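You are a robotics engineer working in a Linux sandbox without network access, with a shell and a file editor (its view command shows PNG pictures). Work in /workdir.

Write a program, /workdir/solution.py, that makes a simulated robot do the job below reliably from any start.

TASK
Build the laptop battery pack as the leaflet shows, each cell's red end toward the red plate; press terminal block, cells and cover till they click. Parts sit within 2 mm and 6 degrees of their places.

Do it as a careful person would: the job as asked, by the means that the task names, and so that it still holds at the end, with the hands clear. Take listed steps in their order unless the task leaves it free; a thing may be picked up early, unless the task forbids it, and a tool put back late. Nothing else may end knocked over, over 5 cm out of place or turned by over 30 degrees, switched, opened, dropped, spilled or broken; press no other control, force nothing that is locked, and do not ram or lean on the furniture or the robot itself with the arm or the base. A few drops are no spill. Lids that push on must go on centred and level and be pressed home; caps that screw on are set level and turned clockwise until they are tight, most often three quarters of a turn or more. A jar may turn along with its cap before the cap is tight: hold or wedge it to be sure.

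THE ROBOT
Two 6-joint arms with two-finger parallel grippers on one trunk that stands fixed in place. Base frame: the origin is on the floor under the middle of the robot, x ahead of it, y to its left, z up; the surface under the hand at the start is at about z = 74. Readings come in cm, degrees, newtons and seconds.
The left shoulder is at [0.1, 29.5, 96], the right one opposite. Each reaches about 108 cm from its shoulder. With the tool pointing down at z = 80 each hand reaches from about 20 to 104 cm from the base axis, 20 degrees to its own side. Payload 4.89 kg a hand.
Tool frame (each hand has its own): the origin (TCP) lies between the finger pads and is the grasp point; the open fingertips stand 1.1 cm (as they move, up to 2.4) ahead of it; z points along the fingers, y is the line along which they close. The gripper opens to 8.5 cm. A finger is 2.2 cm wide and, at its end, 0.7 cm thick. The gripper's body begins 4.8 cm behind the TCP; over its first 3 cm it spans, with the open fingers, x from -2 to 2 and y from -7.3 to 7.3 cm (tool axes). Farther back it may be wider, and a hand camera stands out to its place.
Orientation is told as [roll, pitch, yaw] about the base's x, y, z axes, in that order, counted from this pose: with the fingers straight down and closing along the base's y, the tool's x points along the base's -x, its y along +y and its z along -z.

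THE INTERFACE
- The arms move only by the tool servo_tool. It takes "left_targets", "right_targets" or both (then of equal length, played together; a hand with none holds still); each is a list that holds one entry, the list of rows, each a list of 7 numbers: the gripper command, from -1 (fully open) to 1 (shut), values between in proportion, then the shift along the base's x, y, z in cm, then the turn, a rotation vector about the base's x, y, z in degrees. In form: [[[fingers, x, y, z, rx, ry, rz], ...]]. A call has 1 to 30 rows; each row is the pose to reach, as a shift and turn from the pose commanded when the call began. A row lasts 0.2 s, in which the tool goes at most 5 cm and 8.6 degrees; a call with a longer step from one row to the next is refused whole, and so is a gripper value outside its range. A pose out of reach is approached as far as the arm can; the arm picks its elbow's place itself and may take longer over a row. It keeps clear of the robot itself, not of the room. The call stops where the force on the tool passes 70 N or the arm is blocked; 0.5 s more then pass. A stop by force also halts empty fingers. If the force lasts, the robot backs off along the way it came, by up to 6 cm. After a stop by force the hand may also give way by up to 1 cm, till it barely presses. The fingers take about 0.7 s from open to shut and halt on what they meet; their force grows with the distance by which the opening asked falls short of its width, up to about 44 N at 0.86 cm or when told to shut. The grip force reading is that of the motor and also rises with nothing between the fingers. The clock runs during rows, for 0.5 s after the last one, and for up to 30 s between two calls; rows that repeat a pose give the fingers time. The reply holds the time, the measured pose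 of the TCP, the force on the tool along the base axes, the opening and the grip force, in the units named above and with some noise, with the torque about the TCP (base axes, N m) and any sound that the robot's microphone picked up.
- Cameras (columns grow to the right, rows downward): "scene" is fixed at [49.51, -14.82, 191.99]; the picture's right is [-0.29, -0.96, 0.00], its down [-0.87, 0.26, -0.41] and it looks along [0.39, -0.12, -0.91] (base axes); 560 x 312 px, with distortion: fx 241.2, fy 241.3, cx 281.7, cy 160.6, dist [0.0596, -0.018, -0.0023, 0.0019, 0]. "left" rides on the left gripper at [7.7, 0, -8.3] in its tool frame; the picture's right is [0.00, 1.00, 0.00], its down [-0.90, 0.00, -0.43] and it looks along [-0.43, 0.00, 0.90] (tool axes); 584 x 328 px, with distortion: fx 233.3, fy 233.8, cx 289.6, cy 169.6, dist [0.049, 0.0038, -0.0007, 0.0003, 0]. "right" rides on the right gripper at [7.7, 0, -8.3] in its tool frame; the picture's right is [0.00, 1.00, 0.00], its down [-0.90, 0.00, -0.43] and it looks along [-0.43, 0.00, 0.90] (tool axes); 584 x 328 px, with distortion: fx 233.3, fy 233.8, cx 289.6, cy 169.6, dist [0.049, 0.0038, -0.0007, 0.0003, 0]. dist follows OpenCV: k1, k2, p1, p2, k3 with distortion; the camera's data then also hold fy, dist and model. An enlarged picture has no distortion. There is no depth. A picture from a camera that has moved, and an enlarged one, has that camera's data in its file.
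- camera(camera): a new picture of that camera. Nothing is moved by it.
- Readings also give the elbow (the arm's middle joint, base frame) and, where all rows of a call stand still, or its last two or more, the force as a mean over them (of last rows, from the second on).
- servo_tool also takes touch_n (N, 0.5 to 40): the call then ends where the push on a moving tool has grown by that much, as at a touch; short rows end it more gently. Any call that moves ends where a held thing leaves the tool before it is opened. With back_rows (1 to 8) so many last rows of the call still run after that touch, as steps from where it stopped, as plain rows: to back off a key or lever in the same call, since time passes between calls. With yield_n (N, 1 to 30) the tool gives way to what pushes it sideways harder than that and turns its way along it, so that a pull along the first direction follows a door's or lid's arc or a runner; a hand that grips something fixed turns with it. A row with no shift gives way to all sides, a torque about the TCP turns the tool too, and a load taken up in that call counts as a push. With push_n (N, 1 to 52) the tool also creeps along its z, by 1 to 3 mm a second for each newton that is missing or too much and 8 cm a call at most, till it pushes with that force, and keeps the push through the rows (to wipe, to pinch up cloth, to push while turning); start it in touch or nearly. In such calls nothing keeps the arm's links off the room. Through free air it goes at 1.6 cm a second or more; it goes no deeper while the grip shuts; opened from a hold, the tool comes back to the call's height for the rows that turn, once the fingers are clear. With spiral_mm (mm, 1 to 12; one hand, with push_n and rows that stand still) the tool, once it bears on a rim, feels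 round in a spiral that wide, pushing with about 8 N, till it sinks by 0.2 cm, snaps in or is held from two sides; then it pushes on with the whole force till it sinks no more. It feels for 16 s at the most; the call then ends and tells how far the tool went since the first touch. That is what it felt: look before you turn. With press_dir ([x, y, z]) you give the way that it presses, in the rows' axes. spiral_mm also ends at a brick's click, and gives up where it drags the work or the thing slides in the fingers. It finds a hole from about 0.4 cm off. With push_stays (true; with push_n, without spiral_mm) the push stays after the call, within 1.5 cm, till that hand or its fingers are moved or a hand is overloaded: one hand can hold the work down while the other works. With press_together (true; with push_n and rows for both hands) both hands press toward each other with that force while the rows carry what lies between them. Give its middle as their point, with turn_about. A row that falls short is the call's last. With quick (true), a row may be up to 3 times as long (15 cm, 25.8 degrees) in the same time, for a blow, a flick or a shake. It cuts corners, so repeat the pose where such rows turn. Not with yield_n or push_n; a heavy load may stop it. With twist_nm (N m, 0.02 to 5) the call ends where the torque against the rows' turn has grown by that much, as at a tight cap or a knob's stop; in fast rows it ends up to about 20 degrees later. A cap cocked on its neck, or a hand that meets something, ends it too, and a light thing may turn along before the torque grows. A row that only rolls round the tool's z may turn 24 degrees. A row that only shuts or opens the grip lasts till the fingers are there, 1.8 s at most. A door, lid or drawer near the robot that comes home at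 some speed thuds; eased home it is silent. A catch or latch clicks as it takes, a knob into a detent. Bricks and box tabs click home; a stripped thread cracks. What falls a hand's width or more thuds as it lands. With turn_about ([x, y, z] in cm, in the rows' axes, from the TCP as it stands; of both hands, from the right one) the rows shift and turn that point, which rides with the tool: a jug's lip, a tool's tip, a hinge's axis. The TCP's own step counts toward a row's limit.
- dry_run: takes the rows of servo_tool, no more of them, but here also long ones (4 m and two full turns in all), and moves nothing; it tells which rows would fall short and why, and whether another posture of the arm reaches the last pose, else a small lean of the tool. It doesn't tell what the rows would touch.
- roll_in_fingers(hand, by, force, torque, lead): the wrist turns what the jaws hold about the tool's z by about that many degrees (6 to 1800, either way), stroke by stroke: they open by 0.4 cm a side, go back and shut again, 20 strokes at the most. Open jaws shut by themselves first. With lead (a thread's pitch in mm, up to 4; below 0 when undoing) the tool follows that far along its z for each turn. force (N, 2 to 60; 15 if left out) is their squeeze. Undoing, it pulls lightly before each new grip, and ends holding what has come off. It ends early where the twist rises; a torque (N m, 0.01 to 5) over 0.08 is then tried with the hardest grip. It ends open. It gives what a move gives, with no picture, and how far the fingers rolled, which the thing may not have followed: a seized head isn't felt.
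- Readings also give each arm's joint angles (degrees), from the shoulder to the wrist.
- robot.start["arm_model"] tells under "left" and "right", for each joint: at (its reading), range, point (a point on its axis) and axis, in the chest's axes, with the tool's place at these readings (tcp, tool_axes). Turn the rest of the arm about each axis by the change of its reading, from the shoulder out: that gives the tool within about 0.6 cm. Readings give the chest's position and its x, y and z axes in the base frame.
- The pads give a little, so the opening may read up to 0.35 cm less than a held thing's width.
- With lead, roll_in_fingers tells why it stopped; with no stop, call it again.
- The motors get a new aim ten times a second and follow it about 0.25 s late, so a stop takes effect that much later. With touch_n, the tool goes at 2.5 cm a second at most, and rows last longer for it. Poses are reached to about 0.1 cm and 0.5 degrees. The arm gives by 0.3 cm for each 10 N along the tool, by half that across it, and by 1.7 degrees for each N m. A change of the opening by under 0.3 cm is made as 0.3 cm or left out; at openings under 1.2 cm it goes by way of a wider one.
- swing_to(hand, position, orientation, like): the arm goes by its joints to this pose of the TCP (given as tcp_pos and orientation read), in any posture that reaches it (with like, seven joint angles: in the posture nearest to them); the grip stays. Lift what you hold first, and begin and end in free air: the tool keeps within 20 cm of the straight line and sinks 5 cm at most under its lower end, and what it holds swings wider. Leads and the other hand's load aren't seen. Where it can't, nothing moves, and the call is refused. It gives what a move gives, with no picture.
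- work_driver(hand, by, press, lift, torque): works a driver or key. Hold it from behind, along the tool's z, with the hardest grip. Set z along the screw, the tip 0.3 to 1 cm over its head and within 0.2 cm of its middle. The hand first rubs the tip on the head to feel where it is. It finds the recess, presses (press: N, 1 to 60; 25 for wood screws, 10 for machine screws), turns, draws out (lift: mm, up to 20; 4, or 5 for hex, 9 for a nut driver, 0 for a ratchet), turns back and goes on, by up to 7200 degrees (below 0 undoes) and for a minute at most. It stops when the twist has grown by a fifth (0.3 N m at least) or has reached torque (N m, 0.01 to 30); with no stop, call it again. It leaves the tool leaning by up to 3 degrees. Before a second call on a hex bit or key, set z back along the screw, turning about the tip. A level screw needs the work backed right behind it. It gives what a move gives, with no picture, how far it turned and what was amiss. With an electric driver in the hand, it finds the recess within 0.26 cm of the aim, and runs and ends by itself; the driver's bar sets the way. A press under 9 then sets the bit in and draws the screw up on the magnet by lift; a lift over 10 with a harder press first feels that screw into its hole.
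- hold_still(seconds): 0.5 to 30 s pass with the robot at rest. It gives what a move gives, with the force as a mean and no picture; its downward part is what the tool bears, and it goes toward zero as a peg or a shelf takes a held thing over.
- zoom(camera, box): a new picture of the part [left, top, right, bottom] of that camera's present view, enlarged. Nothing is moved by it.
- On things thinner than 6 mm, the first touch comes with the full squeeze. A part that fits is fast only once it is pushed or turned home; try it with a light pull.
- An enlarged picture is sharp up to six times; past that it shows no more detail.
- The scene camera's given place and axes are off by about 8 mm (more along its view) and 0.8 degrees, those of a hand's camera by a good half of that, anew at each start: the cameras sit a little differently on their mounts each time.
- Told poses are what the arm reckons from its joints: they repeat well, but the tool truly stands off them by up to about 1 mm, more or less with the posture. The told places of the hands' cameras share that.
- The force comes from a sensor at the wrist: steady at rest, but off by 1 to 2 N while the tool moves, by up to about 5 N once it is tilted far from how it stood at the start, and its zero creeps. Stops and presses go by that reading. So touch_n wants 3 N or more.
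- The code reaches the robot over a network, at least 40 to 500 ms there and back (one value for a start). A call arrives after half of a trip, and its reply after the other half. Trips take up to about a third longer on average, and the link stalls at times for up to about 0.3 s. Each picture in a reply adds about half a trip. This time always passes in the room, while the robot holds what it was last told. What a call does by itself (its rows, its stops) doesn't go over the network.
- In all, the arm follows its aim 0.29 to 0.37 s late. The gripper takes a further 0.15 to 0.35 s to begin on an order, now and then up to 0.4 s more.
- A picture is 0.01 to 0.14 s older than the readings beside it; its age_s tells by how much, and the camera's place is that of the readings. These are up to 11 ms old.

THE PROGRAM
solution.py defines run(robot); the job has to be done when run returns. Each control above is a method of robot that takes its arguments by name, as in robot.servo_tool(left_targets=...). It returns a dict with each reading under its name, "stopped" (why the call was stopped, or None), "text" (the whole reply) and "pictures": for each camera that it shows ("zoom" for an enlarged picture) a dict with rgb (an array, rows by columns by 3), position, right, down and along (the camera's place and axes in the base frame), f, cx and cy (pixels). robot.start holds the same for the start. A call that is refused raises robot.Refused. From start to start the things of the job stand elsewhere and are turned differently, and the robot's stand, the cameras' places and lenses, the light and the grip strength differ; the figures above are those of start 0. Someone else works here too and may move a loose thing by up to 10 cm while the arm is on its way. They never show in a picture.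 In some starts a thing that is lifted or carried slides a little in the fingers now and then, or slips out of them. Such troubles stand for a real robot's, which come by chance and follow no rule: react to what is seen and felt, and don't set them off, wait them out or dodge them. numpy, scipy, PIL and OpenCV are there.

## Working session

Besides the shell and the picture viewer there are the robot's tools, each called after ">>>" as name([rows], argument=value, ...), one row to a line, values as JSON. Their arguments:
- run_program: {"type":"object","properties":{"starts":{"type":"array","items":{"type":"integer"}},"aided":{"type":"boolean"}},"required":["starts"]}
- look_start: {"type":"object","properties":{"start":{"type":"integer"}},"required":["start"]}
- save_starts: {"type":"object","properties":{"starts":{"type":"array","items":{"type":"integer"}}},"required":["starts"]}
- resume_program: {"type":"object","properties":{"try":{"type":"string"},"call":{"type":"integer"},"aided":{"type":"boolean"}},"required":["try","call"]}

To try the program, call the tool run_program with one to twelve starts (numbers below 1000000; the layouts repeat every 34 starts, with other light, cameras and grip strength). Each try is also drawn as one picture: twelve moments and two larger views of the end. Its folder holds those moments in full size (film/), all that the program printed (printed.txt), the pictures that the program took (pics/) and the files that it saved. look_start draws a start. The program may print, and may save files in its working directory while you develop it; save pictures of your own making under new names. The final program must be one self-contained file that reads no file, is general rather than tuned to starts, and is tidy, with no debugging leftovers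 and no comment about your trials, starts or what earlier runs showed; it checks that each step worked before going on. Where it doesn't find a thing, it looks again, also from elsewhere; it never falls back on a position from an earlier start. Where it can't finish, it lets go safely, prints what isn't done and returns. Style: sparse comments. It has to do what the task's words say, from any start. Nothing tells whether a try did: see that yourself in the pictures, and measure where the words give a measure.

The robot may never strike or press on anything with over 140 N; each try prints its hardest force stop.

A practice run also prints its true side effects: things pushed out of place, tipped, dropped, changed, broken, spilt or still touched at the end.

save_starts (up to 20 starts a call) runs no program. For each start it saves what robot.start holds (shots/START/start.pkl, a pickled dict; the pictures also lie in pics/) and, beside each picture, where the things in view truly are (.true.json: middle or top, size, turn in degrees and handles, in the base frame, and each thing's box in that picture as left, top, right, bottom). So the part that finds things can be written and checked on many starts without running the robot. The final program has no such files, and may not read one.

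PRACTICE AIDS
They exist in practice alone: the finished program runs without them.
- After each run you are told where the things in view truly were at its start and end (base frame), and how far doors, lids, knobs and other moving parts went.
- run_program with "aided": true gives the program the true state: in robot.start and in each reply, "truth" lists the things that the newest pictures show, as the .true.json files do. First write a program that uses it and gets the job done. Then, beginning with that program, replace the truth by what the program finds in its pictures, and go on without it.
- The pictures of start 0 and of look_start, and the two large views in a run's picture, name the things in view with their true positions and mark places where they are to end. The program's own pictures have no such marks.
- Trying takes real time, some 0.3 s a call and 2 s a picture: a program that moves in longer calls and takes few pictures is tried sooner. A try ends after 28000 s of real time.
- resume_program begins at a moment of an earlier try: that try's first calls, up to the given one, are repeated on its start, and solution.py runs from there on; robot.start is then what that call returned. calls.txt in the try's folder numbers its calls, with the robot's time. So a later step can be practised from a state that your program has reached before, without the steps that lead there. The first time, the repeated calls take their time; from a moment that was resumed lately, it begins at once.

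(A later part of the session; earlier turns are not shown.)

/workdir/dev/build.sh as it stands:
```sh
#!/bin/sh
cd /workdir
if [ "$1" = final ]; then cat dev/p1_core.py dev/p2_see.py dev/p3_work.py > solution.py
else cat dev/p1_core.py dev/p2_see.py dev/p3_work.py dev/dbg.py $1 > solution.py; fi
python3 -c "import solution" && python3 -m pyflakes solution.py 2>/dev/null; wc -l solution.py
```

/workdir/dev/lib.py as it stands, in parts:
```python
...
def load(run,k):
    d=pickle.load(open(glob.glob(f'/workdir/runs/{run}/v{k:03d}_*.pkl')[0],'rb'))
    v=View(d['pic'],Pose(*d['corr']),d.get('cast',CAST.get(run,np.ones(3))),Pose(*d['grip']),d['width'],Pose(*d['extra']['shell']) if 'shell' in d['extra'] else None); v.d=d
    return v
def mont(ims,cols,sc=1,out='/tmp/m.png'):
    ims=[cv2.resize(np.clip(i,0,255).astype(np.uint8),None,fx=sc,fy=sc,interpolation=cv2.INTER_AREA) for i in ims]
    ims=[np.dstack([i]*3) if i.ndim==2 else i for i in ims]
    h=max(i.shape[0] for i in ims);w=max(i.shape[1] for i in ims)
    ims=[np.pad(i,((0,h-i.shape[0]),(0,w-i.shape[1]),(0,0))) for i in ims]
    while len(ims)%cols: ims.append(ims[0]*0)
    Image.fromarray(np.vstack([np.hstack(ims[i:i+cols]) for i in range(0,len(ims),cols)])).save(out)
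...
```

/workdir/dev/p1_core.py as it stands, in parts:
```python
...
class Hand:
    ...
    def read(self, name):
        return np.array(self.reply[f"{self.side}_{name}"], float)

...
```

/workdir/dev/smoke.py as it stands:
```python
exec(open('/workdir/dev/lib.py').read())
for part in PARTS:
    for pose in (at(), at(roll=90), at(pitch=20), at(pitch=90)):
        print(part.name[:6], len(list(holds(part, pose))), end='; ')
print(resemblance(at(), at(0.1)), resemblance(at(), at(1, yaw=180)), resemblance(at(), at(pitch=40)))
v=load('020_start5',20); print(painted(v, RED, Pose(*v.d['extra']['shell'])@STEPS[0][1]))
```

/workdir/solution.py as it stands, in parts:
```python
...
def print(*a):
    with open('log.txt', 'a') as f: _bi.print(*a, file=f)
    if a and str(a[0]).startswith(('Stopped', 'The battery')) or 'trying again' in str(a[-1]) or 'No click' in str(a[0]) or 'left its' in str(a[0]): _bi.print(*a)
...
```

```bash
cd /workdir && cat dev/lib.py | head -40; sed -n '/===== 3/,/===== 4/p' runs/048_start63/log.txt | grep -v survey | cut -c1-170; echo ------; sed -n '/===== 0/,/===== 1/p' runs/048_start61/log.txt | grep -v "survey\|rec[12]" | cut -c1-200
```

```text
import sys,glob,pickle,os
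import numpy as np,cv2
from PIL import Image
for f in ('p1_core','p2_see','p3_work'):
    if os.path.exists(f'/workdir/dev/{f}.py'): exec(open(f'/workdir/dev/{f}.py').read())
np.set_printoptions(precision=2, suppress=True, linewidth=160)
Pose.__repr__ = lambda s: "(%.2f %.2f %.2f | %.1f %.1f %.1f)" % (*s.p, *Rotation.from_matrix(s.R).as_euler('xyz',degrees=True))
CAST={k:np.array(v)/(1.01,1,1.02) for k,v in {'008_start12':(1.06,1,.96),'008_start0':(.98,1,1.02),'008_start3':(1.05,1,.92),'008_start16':(1.09,1,.95),'006_start5':(1.04,1,.94)}.items()}
def load(run,k):
    d=pickle.load(open(glob.glob(f'/workdir/runs/{run}/v{k:03d}_*.pkl')[0],'rb'))
    v=View(d['pic'],Pose(*d['corr']),d.get('cast',CAST.get(run,np.ones(3))),Pose(*d['grip']),d['width'],Pose(*d['extra']['shell']) if 'shell' in d['extra'] else None); v.d=d
    return v
def mont(ims,cols,sc=1,out='/tmp/m.png'):
    ims=[cv2.resize(np.clip(i,0,255).astype(np.uint8),None,fx=sc,fy=sc,interpolation=cv2.INTER_AREA) for i in ims]
    ims=[np.dstack([i]*3) if i.ndim==2 else i for i in ims]
    h=max(i.shape[0] for i in ims);w=max(i.shape[1] for i in ims)
    ims=[np.pad(i,((0,h-i.shape[0]),(0,w-i.shape[1]),(0,0))) for i in ims]
    while len(ims)%cols: ims.append(ims[0]*0)
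    Image.fromarray(np.vstack([np.hstack(ims[i:i+cols]) for i in range(0,len(ims),cols)])).save(out)
def draw(v,part,pose,reach=0.12,im=None):
    im=np.ascontiguousarray(np.clip(v.rgb,0,255).astype(np.uint8)) if im is None else im
    pts,n,c=find_edges(v,part,pose,reach)
    miss=np.abs(((pose@pts-v.camera.p)*n).sum(1))
    for p,ci,m in zip(v.project(pose@pts),c,miss):
        cv2.circle(im,(int(p[0]*8),int(p[1]*8)),10,(255,0,255) if ci==0 else (0,0,255) if m>.06 else (255,255,255) if ci<1 else (0,255,255),-1,cv2.LINE_AA,3)
    return im
NAMES={'red plus plate':(RED,90),'blue minus plate':(BLUE,90),'yellow link plate':(LINK,90),'protection board':(BOARD,0),'white terminal block':(BLOCK,90),'lithium cell':(CELL,0),'battery pack cover':(COVER,0)}
def truths(T,name):
    return [at(*t['centre'],t['yaw']+NAMES[name][1]) for t in T if t['name']==name]
[676 v80] ===== 3 link plate
[714 v85]  rec1 (24.65 -6.32 1.02 | 82.9 -10.7 4.4) 0.70 true-est [-0.64 -1.43  0.3 ] yaw 36.6 tilt 90
[718 v86]  rec2 (24.18 -6.95 -0.51 | -89.7 -0.0 -0.6) 0.79 true-est [ 0.14 -0.05  0.13] yaw 41.7 tilt 90
[722 v87]  rec3 (24.19 -6.95 -0.51 | -89.7 0.3 -0.6) 0.82 true-est [ 0.13 -0.05  0.13] yaw 41.6 tilt 90
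[722 v87]  hold (0.71 -2.35 0.00 | -90.0 0.0 -180.0) open 3.10 stand yaw 89
      press 3 z 2.13 [-0.3  0.2  3. ] [0.03 0.09 0.  ]
      ! force right [-1.5 -0.9  6.1] [ 0.11 -0.01  0.02] (44.99 -46.90 76.86 | -0.2 -0.1 89.5)
the link plate was not gripped - trying again
[768 v92]  rec1 (24.58 -6.37 0.87 | 82.6 -11.0 4.6) 0.79 true-est [-0.54 -1.29  0.26] yaw 36.4 tilt 90
[771 v93]  rec2 (24.19 -6.93 -0.50 | -89.7 0.1 -0.6) 0.78 true-est [ 0.13 -0.04  0.11] yaw 41.6 tilt 90
[781 v94]  rec3 (24.21 -6.92 -0.45 | 89.9 0.1 -0.8) 0.83 true-est [ 0.11 -0.01 -0.11] yaw 41.9 tilt 90
[781 v94]  hold (-1.49 2.28 0.00 | -90.0 0.0 0.0) open 3.10 stand yaw -91
      press 3 z 2.10 [-0.1 -0.3  0.9] [0.05 0.02 0.02]
the link plate was not gripped - trying again
[831 v99]  rec1 (24.72 -6.23 1.21 | 83.6 -12.1 4.7) 0.76 true-est [-0.78 -1.6   0.38] yaw 36.4 tilt 90
[835 v100]  rec2 (24.17 -6.93 -0.53 | -87.9 -0.5 -1.0) 0.79 true-est [ 0.15 -0.06  0.12] yaw 42.0 tilt 90
[839 v101]  rec3 (24.19 -6.94 -0.51 | -89.7 0.3 -0.8) 0.82 true-est [ 0.13 -0.05  0.12] yaw 41.8 tilt 90
[839 v101]  ! make_room False
[839 v101]  hold (1.49 -2.36 0.00 | -90.0 0.0 -180.0) open 3.10 stand yaw 89
      press 3 z 2.15 [-0.5 -0.5  3.7] [0.11 0.01 0.02]
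      ! force right [-2.  -0.4  6.4] [ 0.06 -0.02  0.02] (44.94 -47.70 76.86 | -0.5 -0.3 89.4)
the link plate was not gripped - trying again
[890 v106]  rec1 (24.62 -6.33 0.91 | 81.5 -10.5 4.7) 0.72 true-est [-0.58 -1.34  0.27] yaw 36.4 tilt 90
[894 v107]  rec2 (24.18 -6.91 -0.52 | -89.7 0.3 -0.7) 0.78 true-est [ 0.14 -0.06  0.09] yaw 41.8 tilt 90
[900 v108]  rec3 (24.20 -6.91 -0.50 | -89.3 0.3 -0.5) 0.81 true-est [ 0.12 -0.04  0.09] yaw 41.5 tilt 90
[900 v108]  ! make_room False
[900 v108]  hold (-0.00 -2.15 0.00 | 90.0 -90.0 0.0) open 5.58 aside yaw -1
      press 3 z 1.75 [-0.8 -0.5  4.1] [ 0.09 -0.05  0.01]
      ! force right [-1.8  5.9 10.3] [ 0.44  0.16 -0.02] (44.97 -46.04 76.64 | 1.1 -0.2 -0.8)
the link plate was not gripped - trying again
[946 v113]  rec1 (24.70 -6.23 1.17 | 83.0 -12.2 5.1) 0.69 true-est [-0.76 -1.56  0.37] yaw 45.0 tilt 90
[949 v114]  rec2 (24.18 -6.93 -0.51 | -89.9 0.2 -0.7) 0.72 true-est [ 0.14 -0.05  0.11] yaw 50.7 tilt 90
[958 v115]  rec3 (24.22 -6.92 -0.46 | 89.8 0.2 -0.7) 0.75 true-est [ 0.1 -0.  -0.1] yaw 50.7 tilt 90
[958 v115]  ! make_room False
[958 v115]  hold (-0.71 2.29 0.00 | -90.0 0.0 0.0) open 3.10 stand yaw -91
      press 3 z 2.11 [-0.6  0.   3.2] [0.06 0.02 0.03]
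      ! force right [-1.2 -1.8  7.3] [ 0.06 -0.05  0.04] (45.12 -45.53 76.86 | 0.0 0.1 -91.0)
the link plate was not gripped - trying again
[1006 v120]  rec1 (24.62 -6.35 0.91 | 81.2 -10.4 4.5) 0.76 true-est [-0.57 -1.34  0.25] yaw 45.6 tilt 90
[1009 v121]  rec2 (24.18 -6.93 -0.55 | -89.7 0.2 -0.7) 0.73 true-est [ 0.14 -0.08  0.11] yaw 50.8 tilt 90
[1016 v122]  rec3 (24.21 -6.92 -0.50 | -89.7 0.3 -0.5) 0.79 true-est [ 0.11 -0.04  0.1 ] yaw 50.6 tilt 90
[1016 v122]  ! make_room False
[1016 v122]  hold (-0.00 -2.14 0.50 | 90.0 -90.0 0.0) open 5.58 aside yaw -1
      ! force right [-1.7  0.8  6.3] [ 0.   -0.03 -0.02] (45.53 -46.18 76.18 | 0.2 -0.3 -0.6)
[1027 v122]  taken 4.19
[1038 v122]  aside (0.75 -7.00 -0.46 | -90.0 0.0 -0.0)
[1042 v123]  rec1 (0.70 -6.97 -0.44 | 89.6 -0.2 -0.1) 0.77 true-est [ 0.02 -0.02 -0.04] yaw 63.1 tilt 90
[1046 v124]  rec2 (0.66 -7.00 -0.50 | -90.0 -0.3 -0.2) 0.77 true-est [ 0.06 -0.04  0.07] yaw 63.2 tilt 90
[1050 v125]  rec3 (0.67 -6.99 -0.49 | -90.0 0.3 -0.3) 0.82 true-est [ 0.05 -0.03  0.06] yaw 63.3 tilt 90
[1050 v125]  ! make_room False
[1050 v125]  hold (0.71 -2.32 0.00 | -90.0 0.0 -180.0) open 3.10 stand yaw 90
      press 3 z 1.62 [-1.  -1.   3.1] [ 0.14 -0.05  0.04]
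      ! force right [-1.8 -1.   6.7] [ 0.12 -0.07  0.03] (44.92 -23.34 76.40 | 0.1 -0.1 89.7)
[1062 v125]  taken 1.76
[1065 v126]  inhand (-0.01 -0.01 -0.00 | -0.0 0.0 0.0) true-est [ 0.06 -0.01  0.03] yaw -90.0 tilt 90
[1065 v126]  left grasp True 0.4 [ 0.8 -0.7  1.2] (43.39 -20.49 82.04 | -55.1 -0.2 30.8) (43.45 -20.47 81.95 | -55.1 0.0 31.0) [ 44.5  48.    0.  111.3 213.6  78.1  81.3]
[1088 v126]  stood (0.35 -0.00 -2.45 | -0.0 0.2 -0.0) 0.4
      route [ 1. -7.] [ 1. -7.] [-3. -6.] [-4.  0.]
[1102 v127]  inhand (-0.00 0.05 -0.00 | -0.0 0.0 -0.2) true-est [-0.03 -0.08  0.02] yaw -0.1 tilt 1
[1105 v127]  ! early touch 1.12 [-0.6 -0.1  1.1] [ 0.04 -0.08  0.03]
      ! [1119] stopped in row 3 (right hand): it sank and bears again, or is held from two sides; the commanded pose is now the measured one ['the right tool went since t
[1119 v127]  lower True (0.07 0.20 -0.04 | -1.2 0.2 -0.1) [-0.6 -2.5  1.3]
      marks 8 (-0.09 -0.07 0.00 | 0.0 0.0 -0.0) [array([0.98, 0.53, 0.54])]
[1124 v128]  sits True (0.02 0.00 0.00 | -0.4 -0.0 -0.0) 0.89 true-est [ 0.08  0.02 -0.01] yaw 0.0 tilt 0
[1124 v128] ===== 4 protection board
------
[45 v10] ===== 0 plus plate
[90 v17]  rec3 (-9.46 -14.13 0.70 | 0.4 -0.0 78.1) 0.73 true-est [ 0.03  0.01 -0.04] yaw -0.2 tilt 0
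[90 v17]  hold (0.00 -0.00 2.55 | 0.0 0.0 0.0) open 1.74 fit yaw -12
[99 v17]  taken 0.40
[106 v17]  ! FORCED DROP between cells (27.63 -12.30 1.67 | 22.0 0.0 10.0) [0.54 0.58 5.99]
the plus plate slipped out of the fingers - trying again
[153 v24]  rec3 (27.72 -13.01 -0.41 | 85.9 0.4 9.9) 0.82 true-est [ 0.01 -0.13  0.05] yaw -0.0 tilt 90
[153 v24]  hold (-0.71 2.35 0.01 | -90.0 0.0 0.0) open 2.30 stand yaw -80
[156 v24]  ! early touch 1.69 [ 0.6 -0.1  0.6] [0.04 0.08 0.04]
      press 3 z 3.33 [1.  0.2 3.1] [0.   0.11 0.03]
the plus plate was not gripped - trying again
[204 v31]  rec3 (27.74 -13.03 -0.48 | 89.7 0.0 10.2) 0.80 true-est [-0.01 -0.06  0.03] yaw -0.3 tilt 90
[204 v31]  hold (-0.00 2.26 -0.12 | -0.0 80.0 90.0) open 5.58 aside yaw 10
      ! force right [-0.9  0.3  5.2] [0.1  0.06 0.02] (64.16 -49.70 76.39 | -0.3 -9.5 10.3)
[214 v31]  taken 4.19
[222 v31]  aside (27.00 -6.75 -0.46 | 90.0 0.0 0.0)
[230 v34]  rec3 (27.05 -6.75 -0.50 | 89.9 0.1 -0.1) 0.92 true-est [-0.   -0.04  0.01] yaw 85.0 tilt 90
[230 v34]  hold (-0.71 2.33 0.00 | -90.0 0.0 0.0) open 3.10 stand yaw -90
      press 3 z 1.61 [-0.6  0.5  3. ] [-0.07  0.02  0.01]
[240 v34]  taken 1.75
      ! [244] stopped in row 19 (right hand): the held thing left the tool; the commanded pose is now the measured one []
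the plus plate slipped out of the fingers - trying again
[282 v41]  rec3 (12.35 -5.90 -0.10 | -82.6 6.5 144.4) 0.91 true-est [-0.01  0.14  0.01] yaw 33.5 tilt 99
[282 v41]  hold (-0.71 -2.27 0.00 | 90.0 0.0 0.0) open 3.10 stand yaw 54
      press 3 z 2.23 [-0.2  0.3  4.1] [-0.03  0.17  0.03]
the plus plate was not gripped - trying again
[331 v48]  rec3 (12.22 -5.66 -0.12 | -84.5 6.6 138.8) 0.86 true-est [ 0.01  0.12 -0.05] yaw 38.1 tilt 98
[331 v48]  ! make_room False
[331 v48]  hold (-1.49 -2.27 0.00 | 90.0 0.0 -0.0) open 3.10 stand yaw 49
      press 3 z 2.34 [0.1 0.5 2.7] [-0.03  0.15  0.06]
      ! force right [0.8 2.3 5.4] [-0.03  0.09  0.06] (70.82 -35.29 77.25 | 5.8 6.4 49.2)
the plus plate was not gripped - trying again
[377 v55]  rec3 (12.22 -5.47 -0.16 | -84.8 6.2 137.0) 0.89 true-est [-0.06  0.09  0.01] yaw 40.9 tilt 97
[377 v55]  ! make_room False
[377 v55]  hold (-0.71 -2.27 0.00 | 90.0 0.0 0.0) open 3.10 stand yaw 47
      press 3 z 2.01 [-0.4  0.6  2.9] [-0.03  0.09  0.05]
      ! force right [-0.3  3.1  5.1] [0.1  0.14 0.03] (71.41 -34.65 76.85 | 5.1 6.2 47.3)
      ! [386] stopped in row 4 (right hand): the held thing left the tool; the commanded pose is now the measured one []
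the plus plate slipped out of the fingers - trying again
[426 v62]  rec3 (12.21 -5.28 -0.20 | -84.5 5.0 143.3) 0.85 true-est [-0.01  0.04 -0.06] yaw 34.6 tilt 97
[426 v62]  ! make_room False
[426 v62]  hold (-0.71 -2.27 0.00 | 90.0 0.0 0.0) open 3.10 stand yaw 53
      press 3 z 2.21 [0.2 1.3 2.7] [-0.1   0.12  0.02]
the plus plate was not gripped - trying again
[480 v69]  rec3 (11.95 -5.64 -0.15 | -83.6 5.6 146.3) 0.89 true-est [ 0.02  0.09 -0.02] yaw 32.6 tilt 98
[480 v69]  ! make_room False
[480 v69]  hold (-0.00 -2.23 0.88 | 0.0 80.0 -90.0) open 4.78 aside yaw -33
[488 v69]  taken 4.19
[497 v69]  aside (18.50 -4.00 -0.46 | -90.0 0.0 -180.0)
[505 v72]  rec3 (18.55 -3.96 -0.51 | -89.9 0.2 180.0) 0.91 true-est [ 0.    0.03 -0.01] yaw -52.1 tilt 90
[505 v72]  ! make_room False
[505 v72]  hold (0.71 -2.34 0.00 | -90.0 0.0 -180.0) open 3.10 stand yaw -90
      press 3 z 1.60 [0.1 0.5 3.4] [-0.02  0.07  0.01]
[514 v72]  taken 1.75
      ! [516] stopped in row 8 (right hand): the held thing left the tool; the commanded pose is now the measured one []
the plus plate slipped out of the fingers - trying again
[565 v79]  rec3 (16.35 -4.11 -0.48 | 89.8 -0.2 24.8) 0.88 true-est [-0.01 -0.06  0.03] yaw -0.9 tilt 90
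[565 v79]  ! make_room False
[565 v79]  hold (0.71 2.31 0.00 | 90.0 0.0 -180.0) open 3.10 stand yaw 115
      press 3 z 1.62 [-1.3  0.   2.8] [ 0.01 -0.03  0.02]
[575 v79]  taken 1.75
[578 v80]  inhand (-0.04 0.11 0.07 | -0.0 -0.1 0.2) true-est [ 0.   -0.09 -0.08] yaw -87.8 tilt 91
[578 v80]  left grasp True 0.4 [-1.2  1.7 -0.7] (67.88 -17.82 82.10 | -54.8 0.1 45.9) (67.90 -17.86 82.10 | -55.0 0.0 45.8) [ 32.3  56.8   0.   86.4 197.4  80.4  83.2]
[598 v80]  stood (0.37 -0.00 -2.41 | -0.0 -0.2 0.0) 0.4
      route [-2. -7.] [-2. -7.] [10. -6.] [10.  0.]
[612 v81]  inhand (0.00 0.01 0.00 | -0.0 0.0 -0.0) true-est [-0.01  0.05  0.05] yaw 0.1 tilt 0
[615 v81]  lower True (0.05 -0.00 -0.03 | -0.0 0.3 0.3) [ 0.5 -0.1  0.8]
[620 v82]  sits True (0.06 -0.01 0.01 | 0.4 -0.1 0.1) 0.89 true-est [-0.   -0.03 -0.09] yaw -0.1 tilt 0
[620 v82] ===== 1 minus plate
```

```bash
cd /workdir && python3 - <<'EOF'
exec(open('dev/lib.py').read())
ims=[load('048_start63',k).rgb for k in (43,44,45,85,86,87)]+[load('048_start61',k).rgb for k in (39,40,41)]
mont(ims,3,0.75)
EOF
```

```text
(no output)
```

View /tmp/m.png

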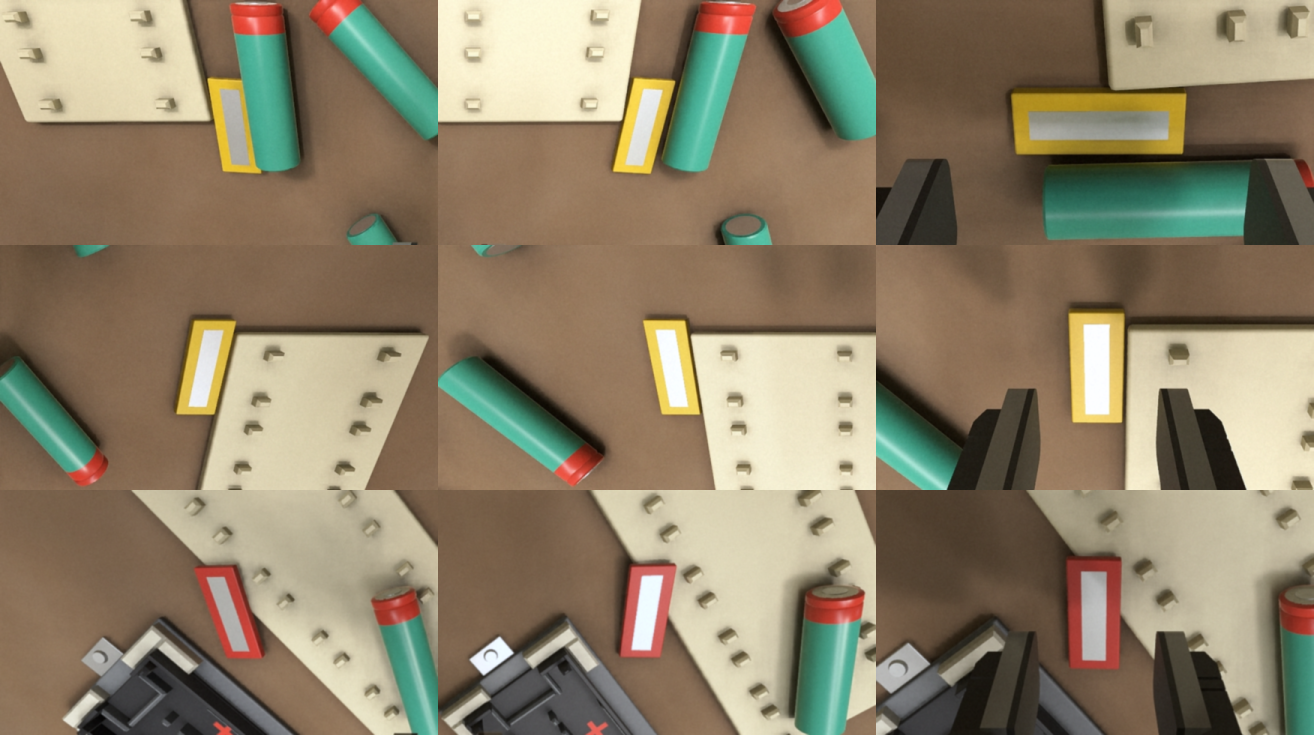

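```bash
cd /workdir && dev/build.sh final && awk 'length>120' solution.py | wc -l && python3 dev/smoke.py 2>&1 | tail -3; cp solution.py dev/final_v3.py; grep -n "print(" solution.py; python3 -c "print([(s,s%34) for s in (511,514,517,520,523,526,529,532,535,538,541,543)])"
```

```text
1669 solution.py
0
cover 700; cover 700; cover 700; cover 1400; cell 392; cell 392; cell 392; cell 392; plus p 280; plus p 400; plus p 280; plus p 280; minus  280; minus  400; minus  280; minus  280; link p 280; link p 400; link p 280; link p 280; protec 140; protec 200; protec 140; protec 280; termin 296; termin 296; termin 296; termin 296; 0.9991673607254694 0.42324086244530706 0.0
0.0
1553:            print(f"No click was heard from the {part.name}, though a second look shows it in its seat at full depth.")
1584:            print(f"The {step[0].name} has left its seat.")
1631:                print(str(trouble) or f"the {self.load[0].name} slipped out of the fingers", "- trying again")
1666:        print("The battery pack is built.")
1668:        print(f"Stopped: {trouble}. Not fitted:", ", ".join(step[0].name for step in STEPS if step not in builder.done))
[(511, 1), (514, 4), (517, 7), (520, 10), (523, 13), (526, 16), (529, 19), (532, 22), (535, 25), (538, 28), (541, 31), (543, 33)]
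```

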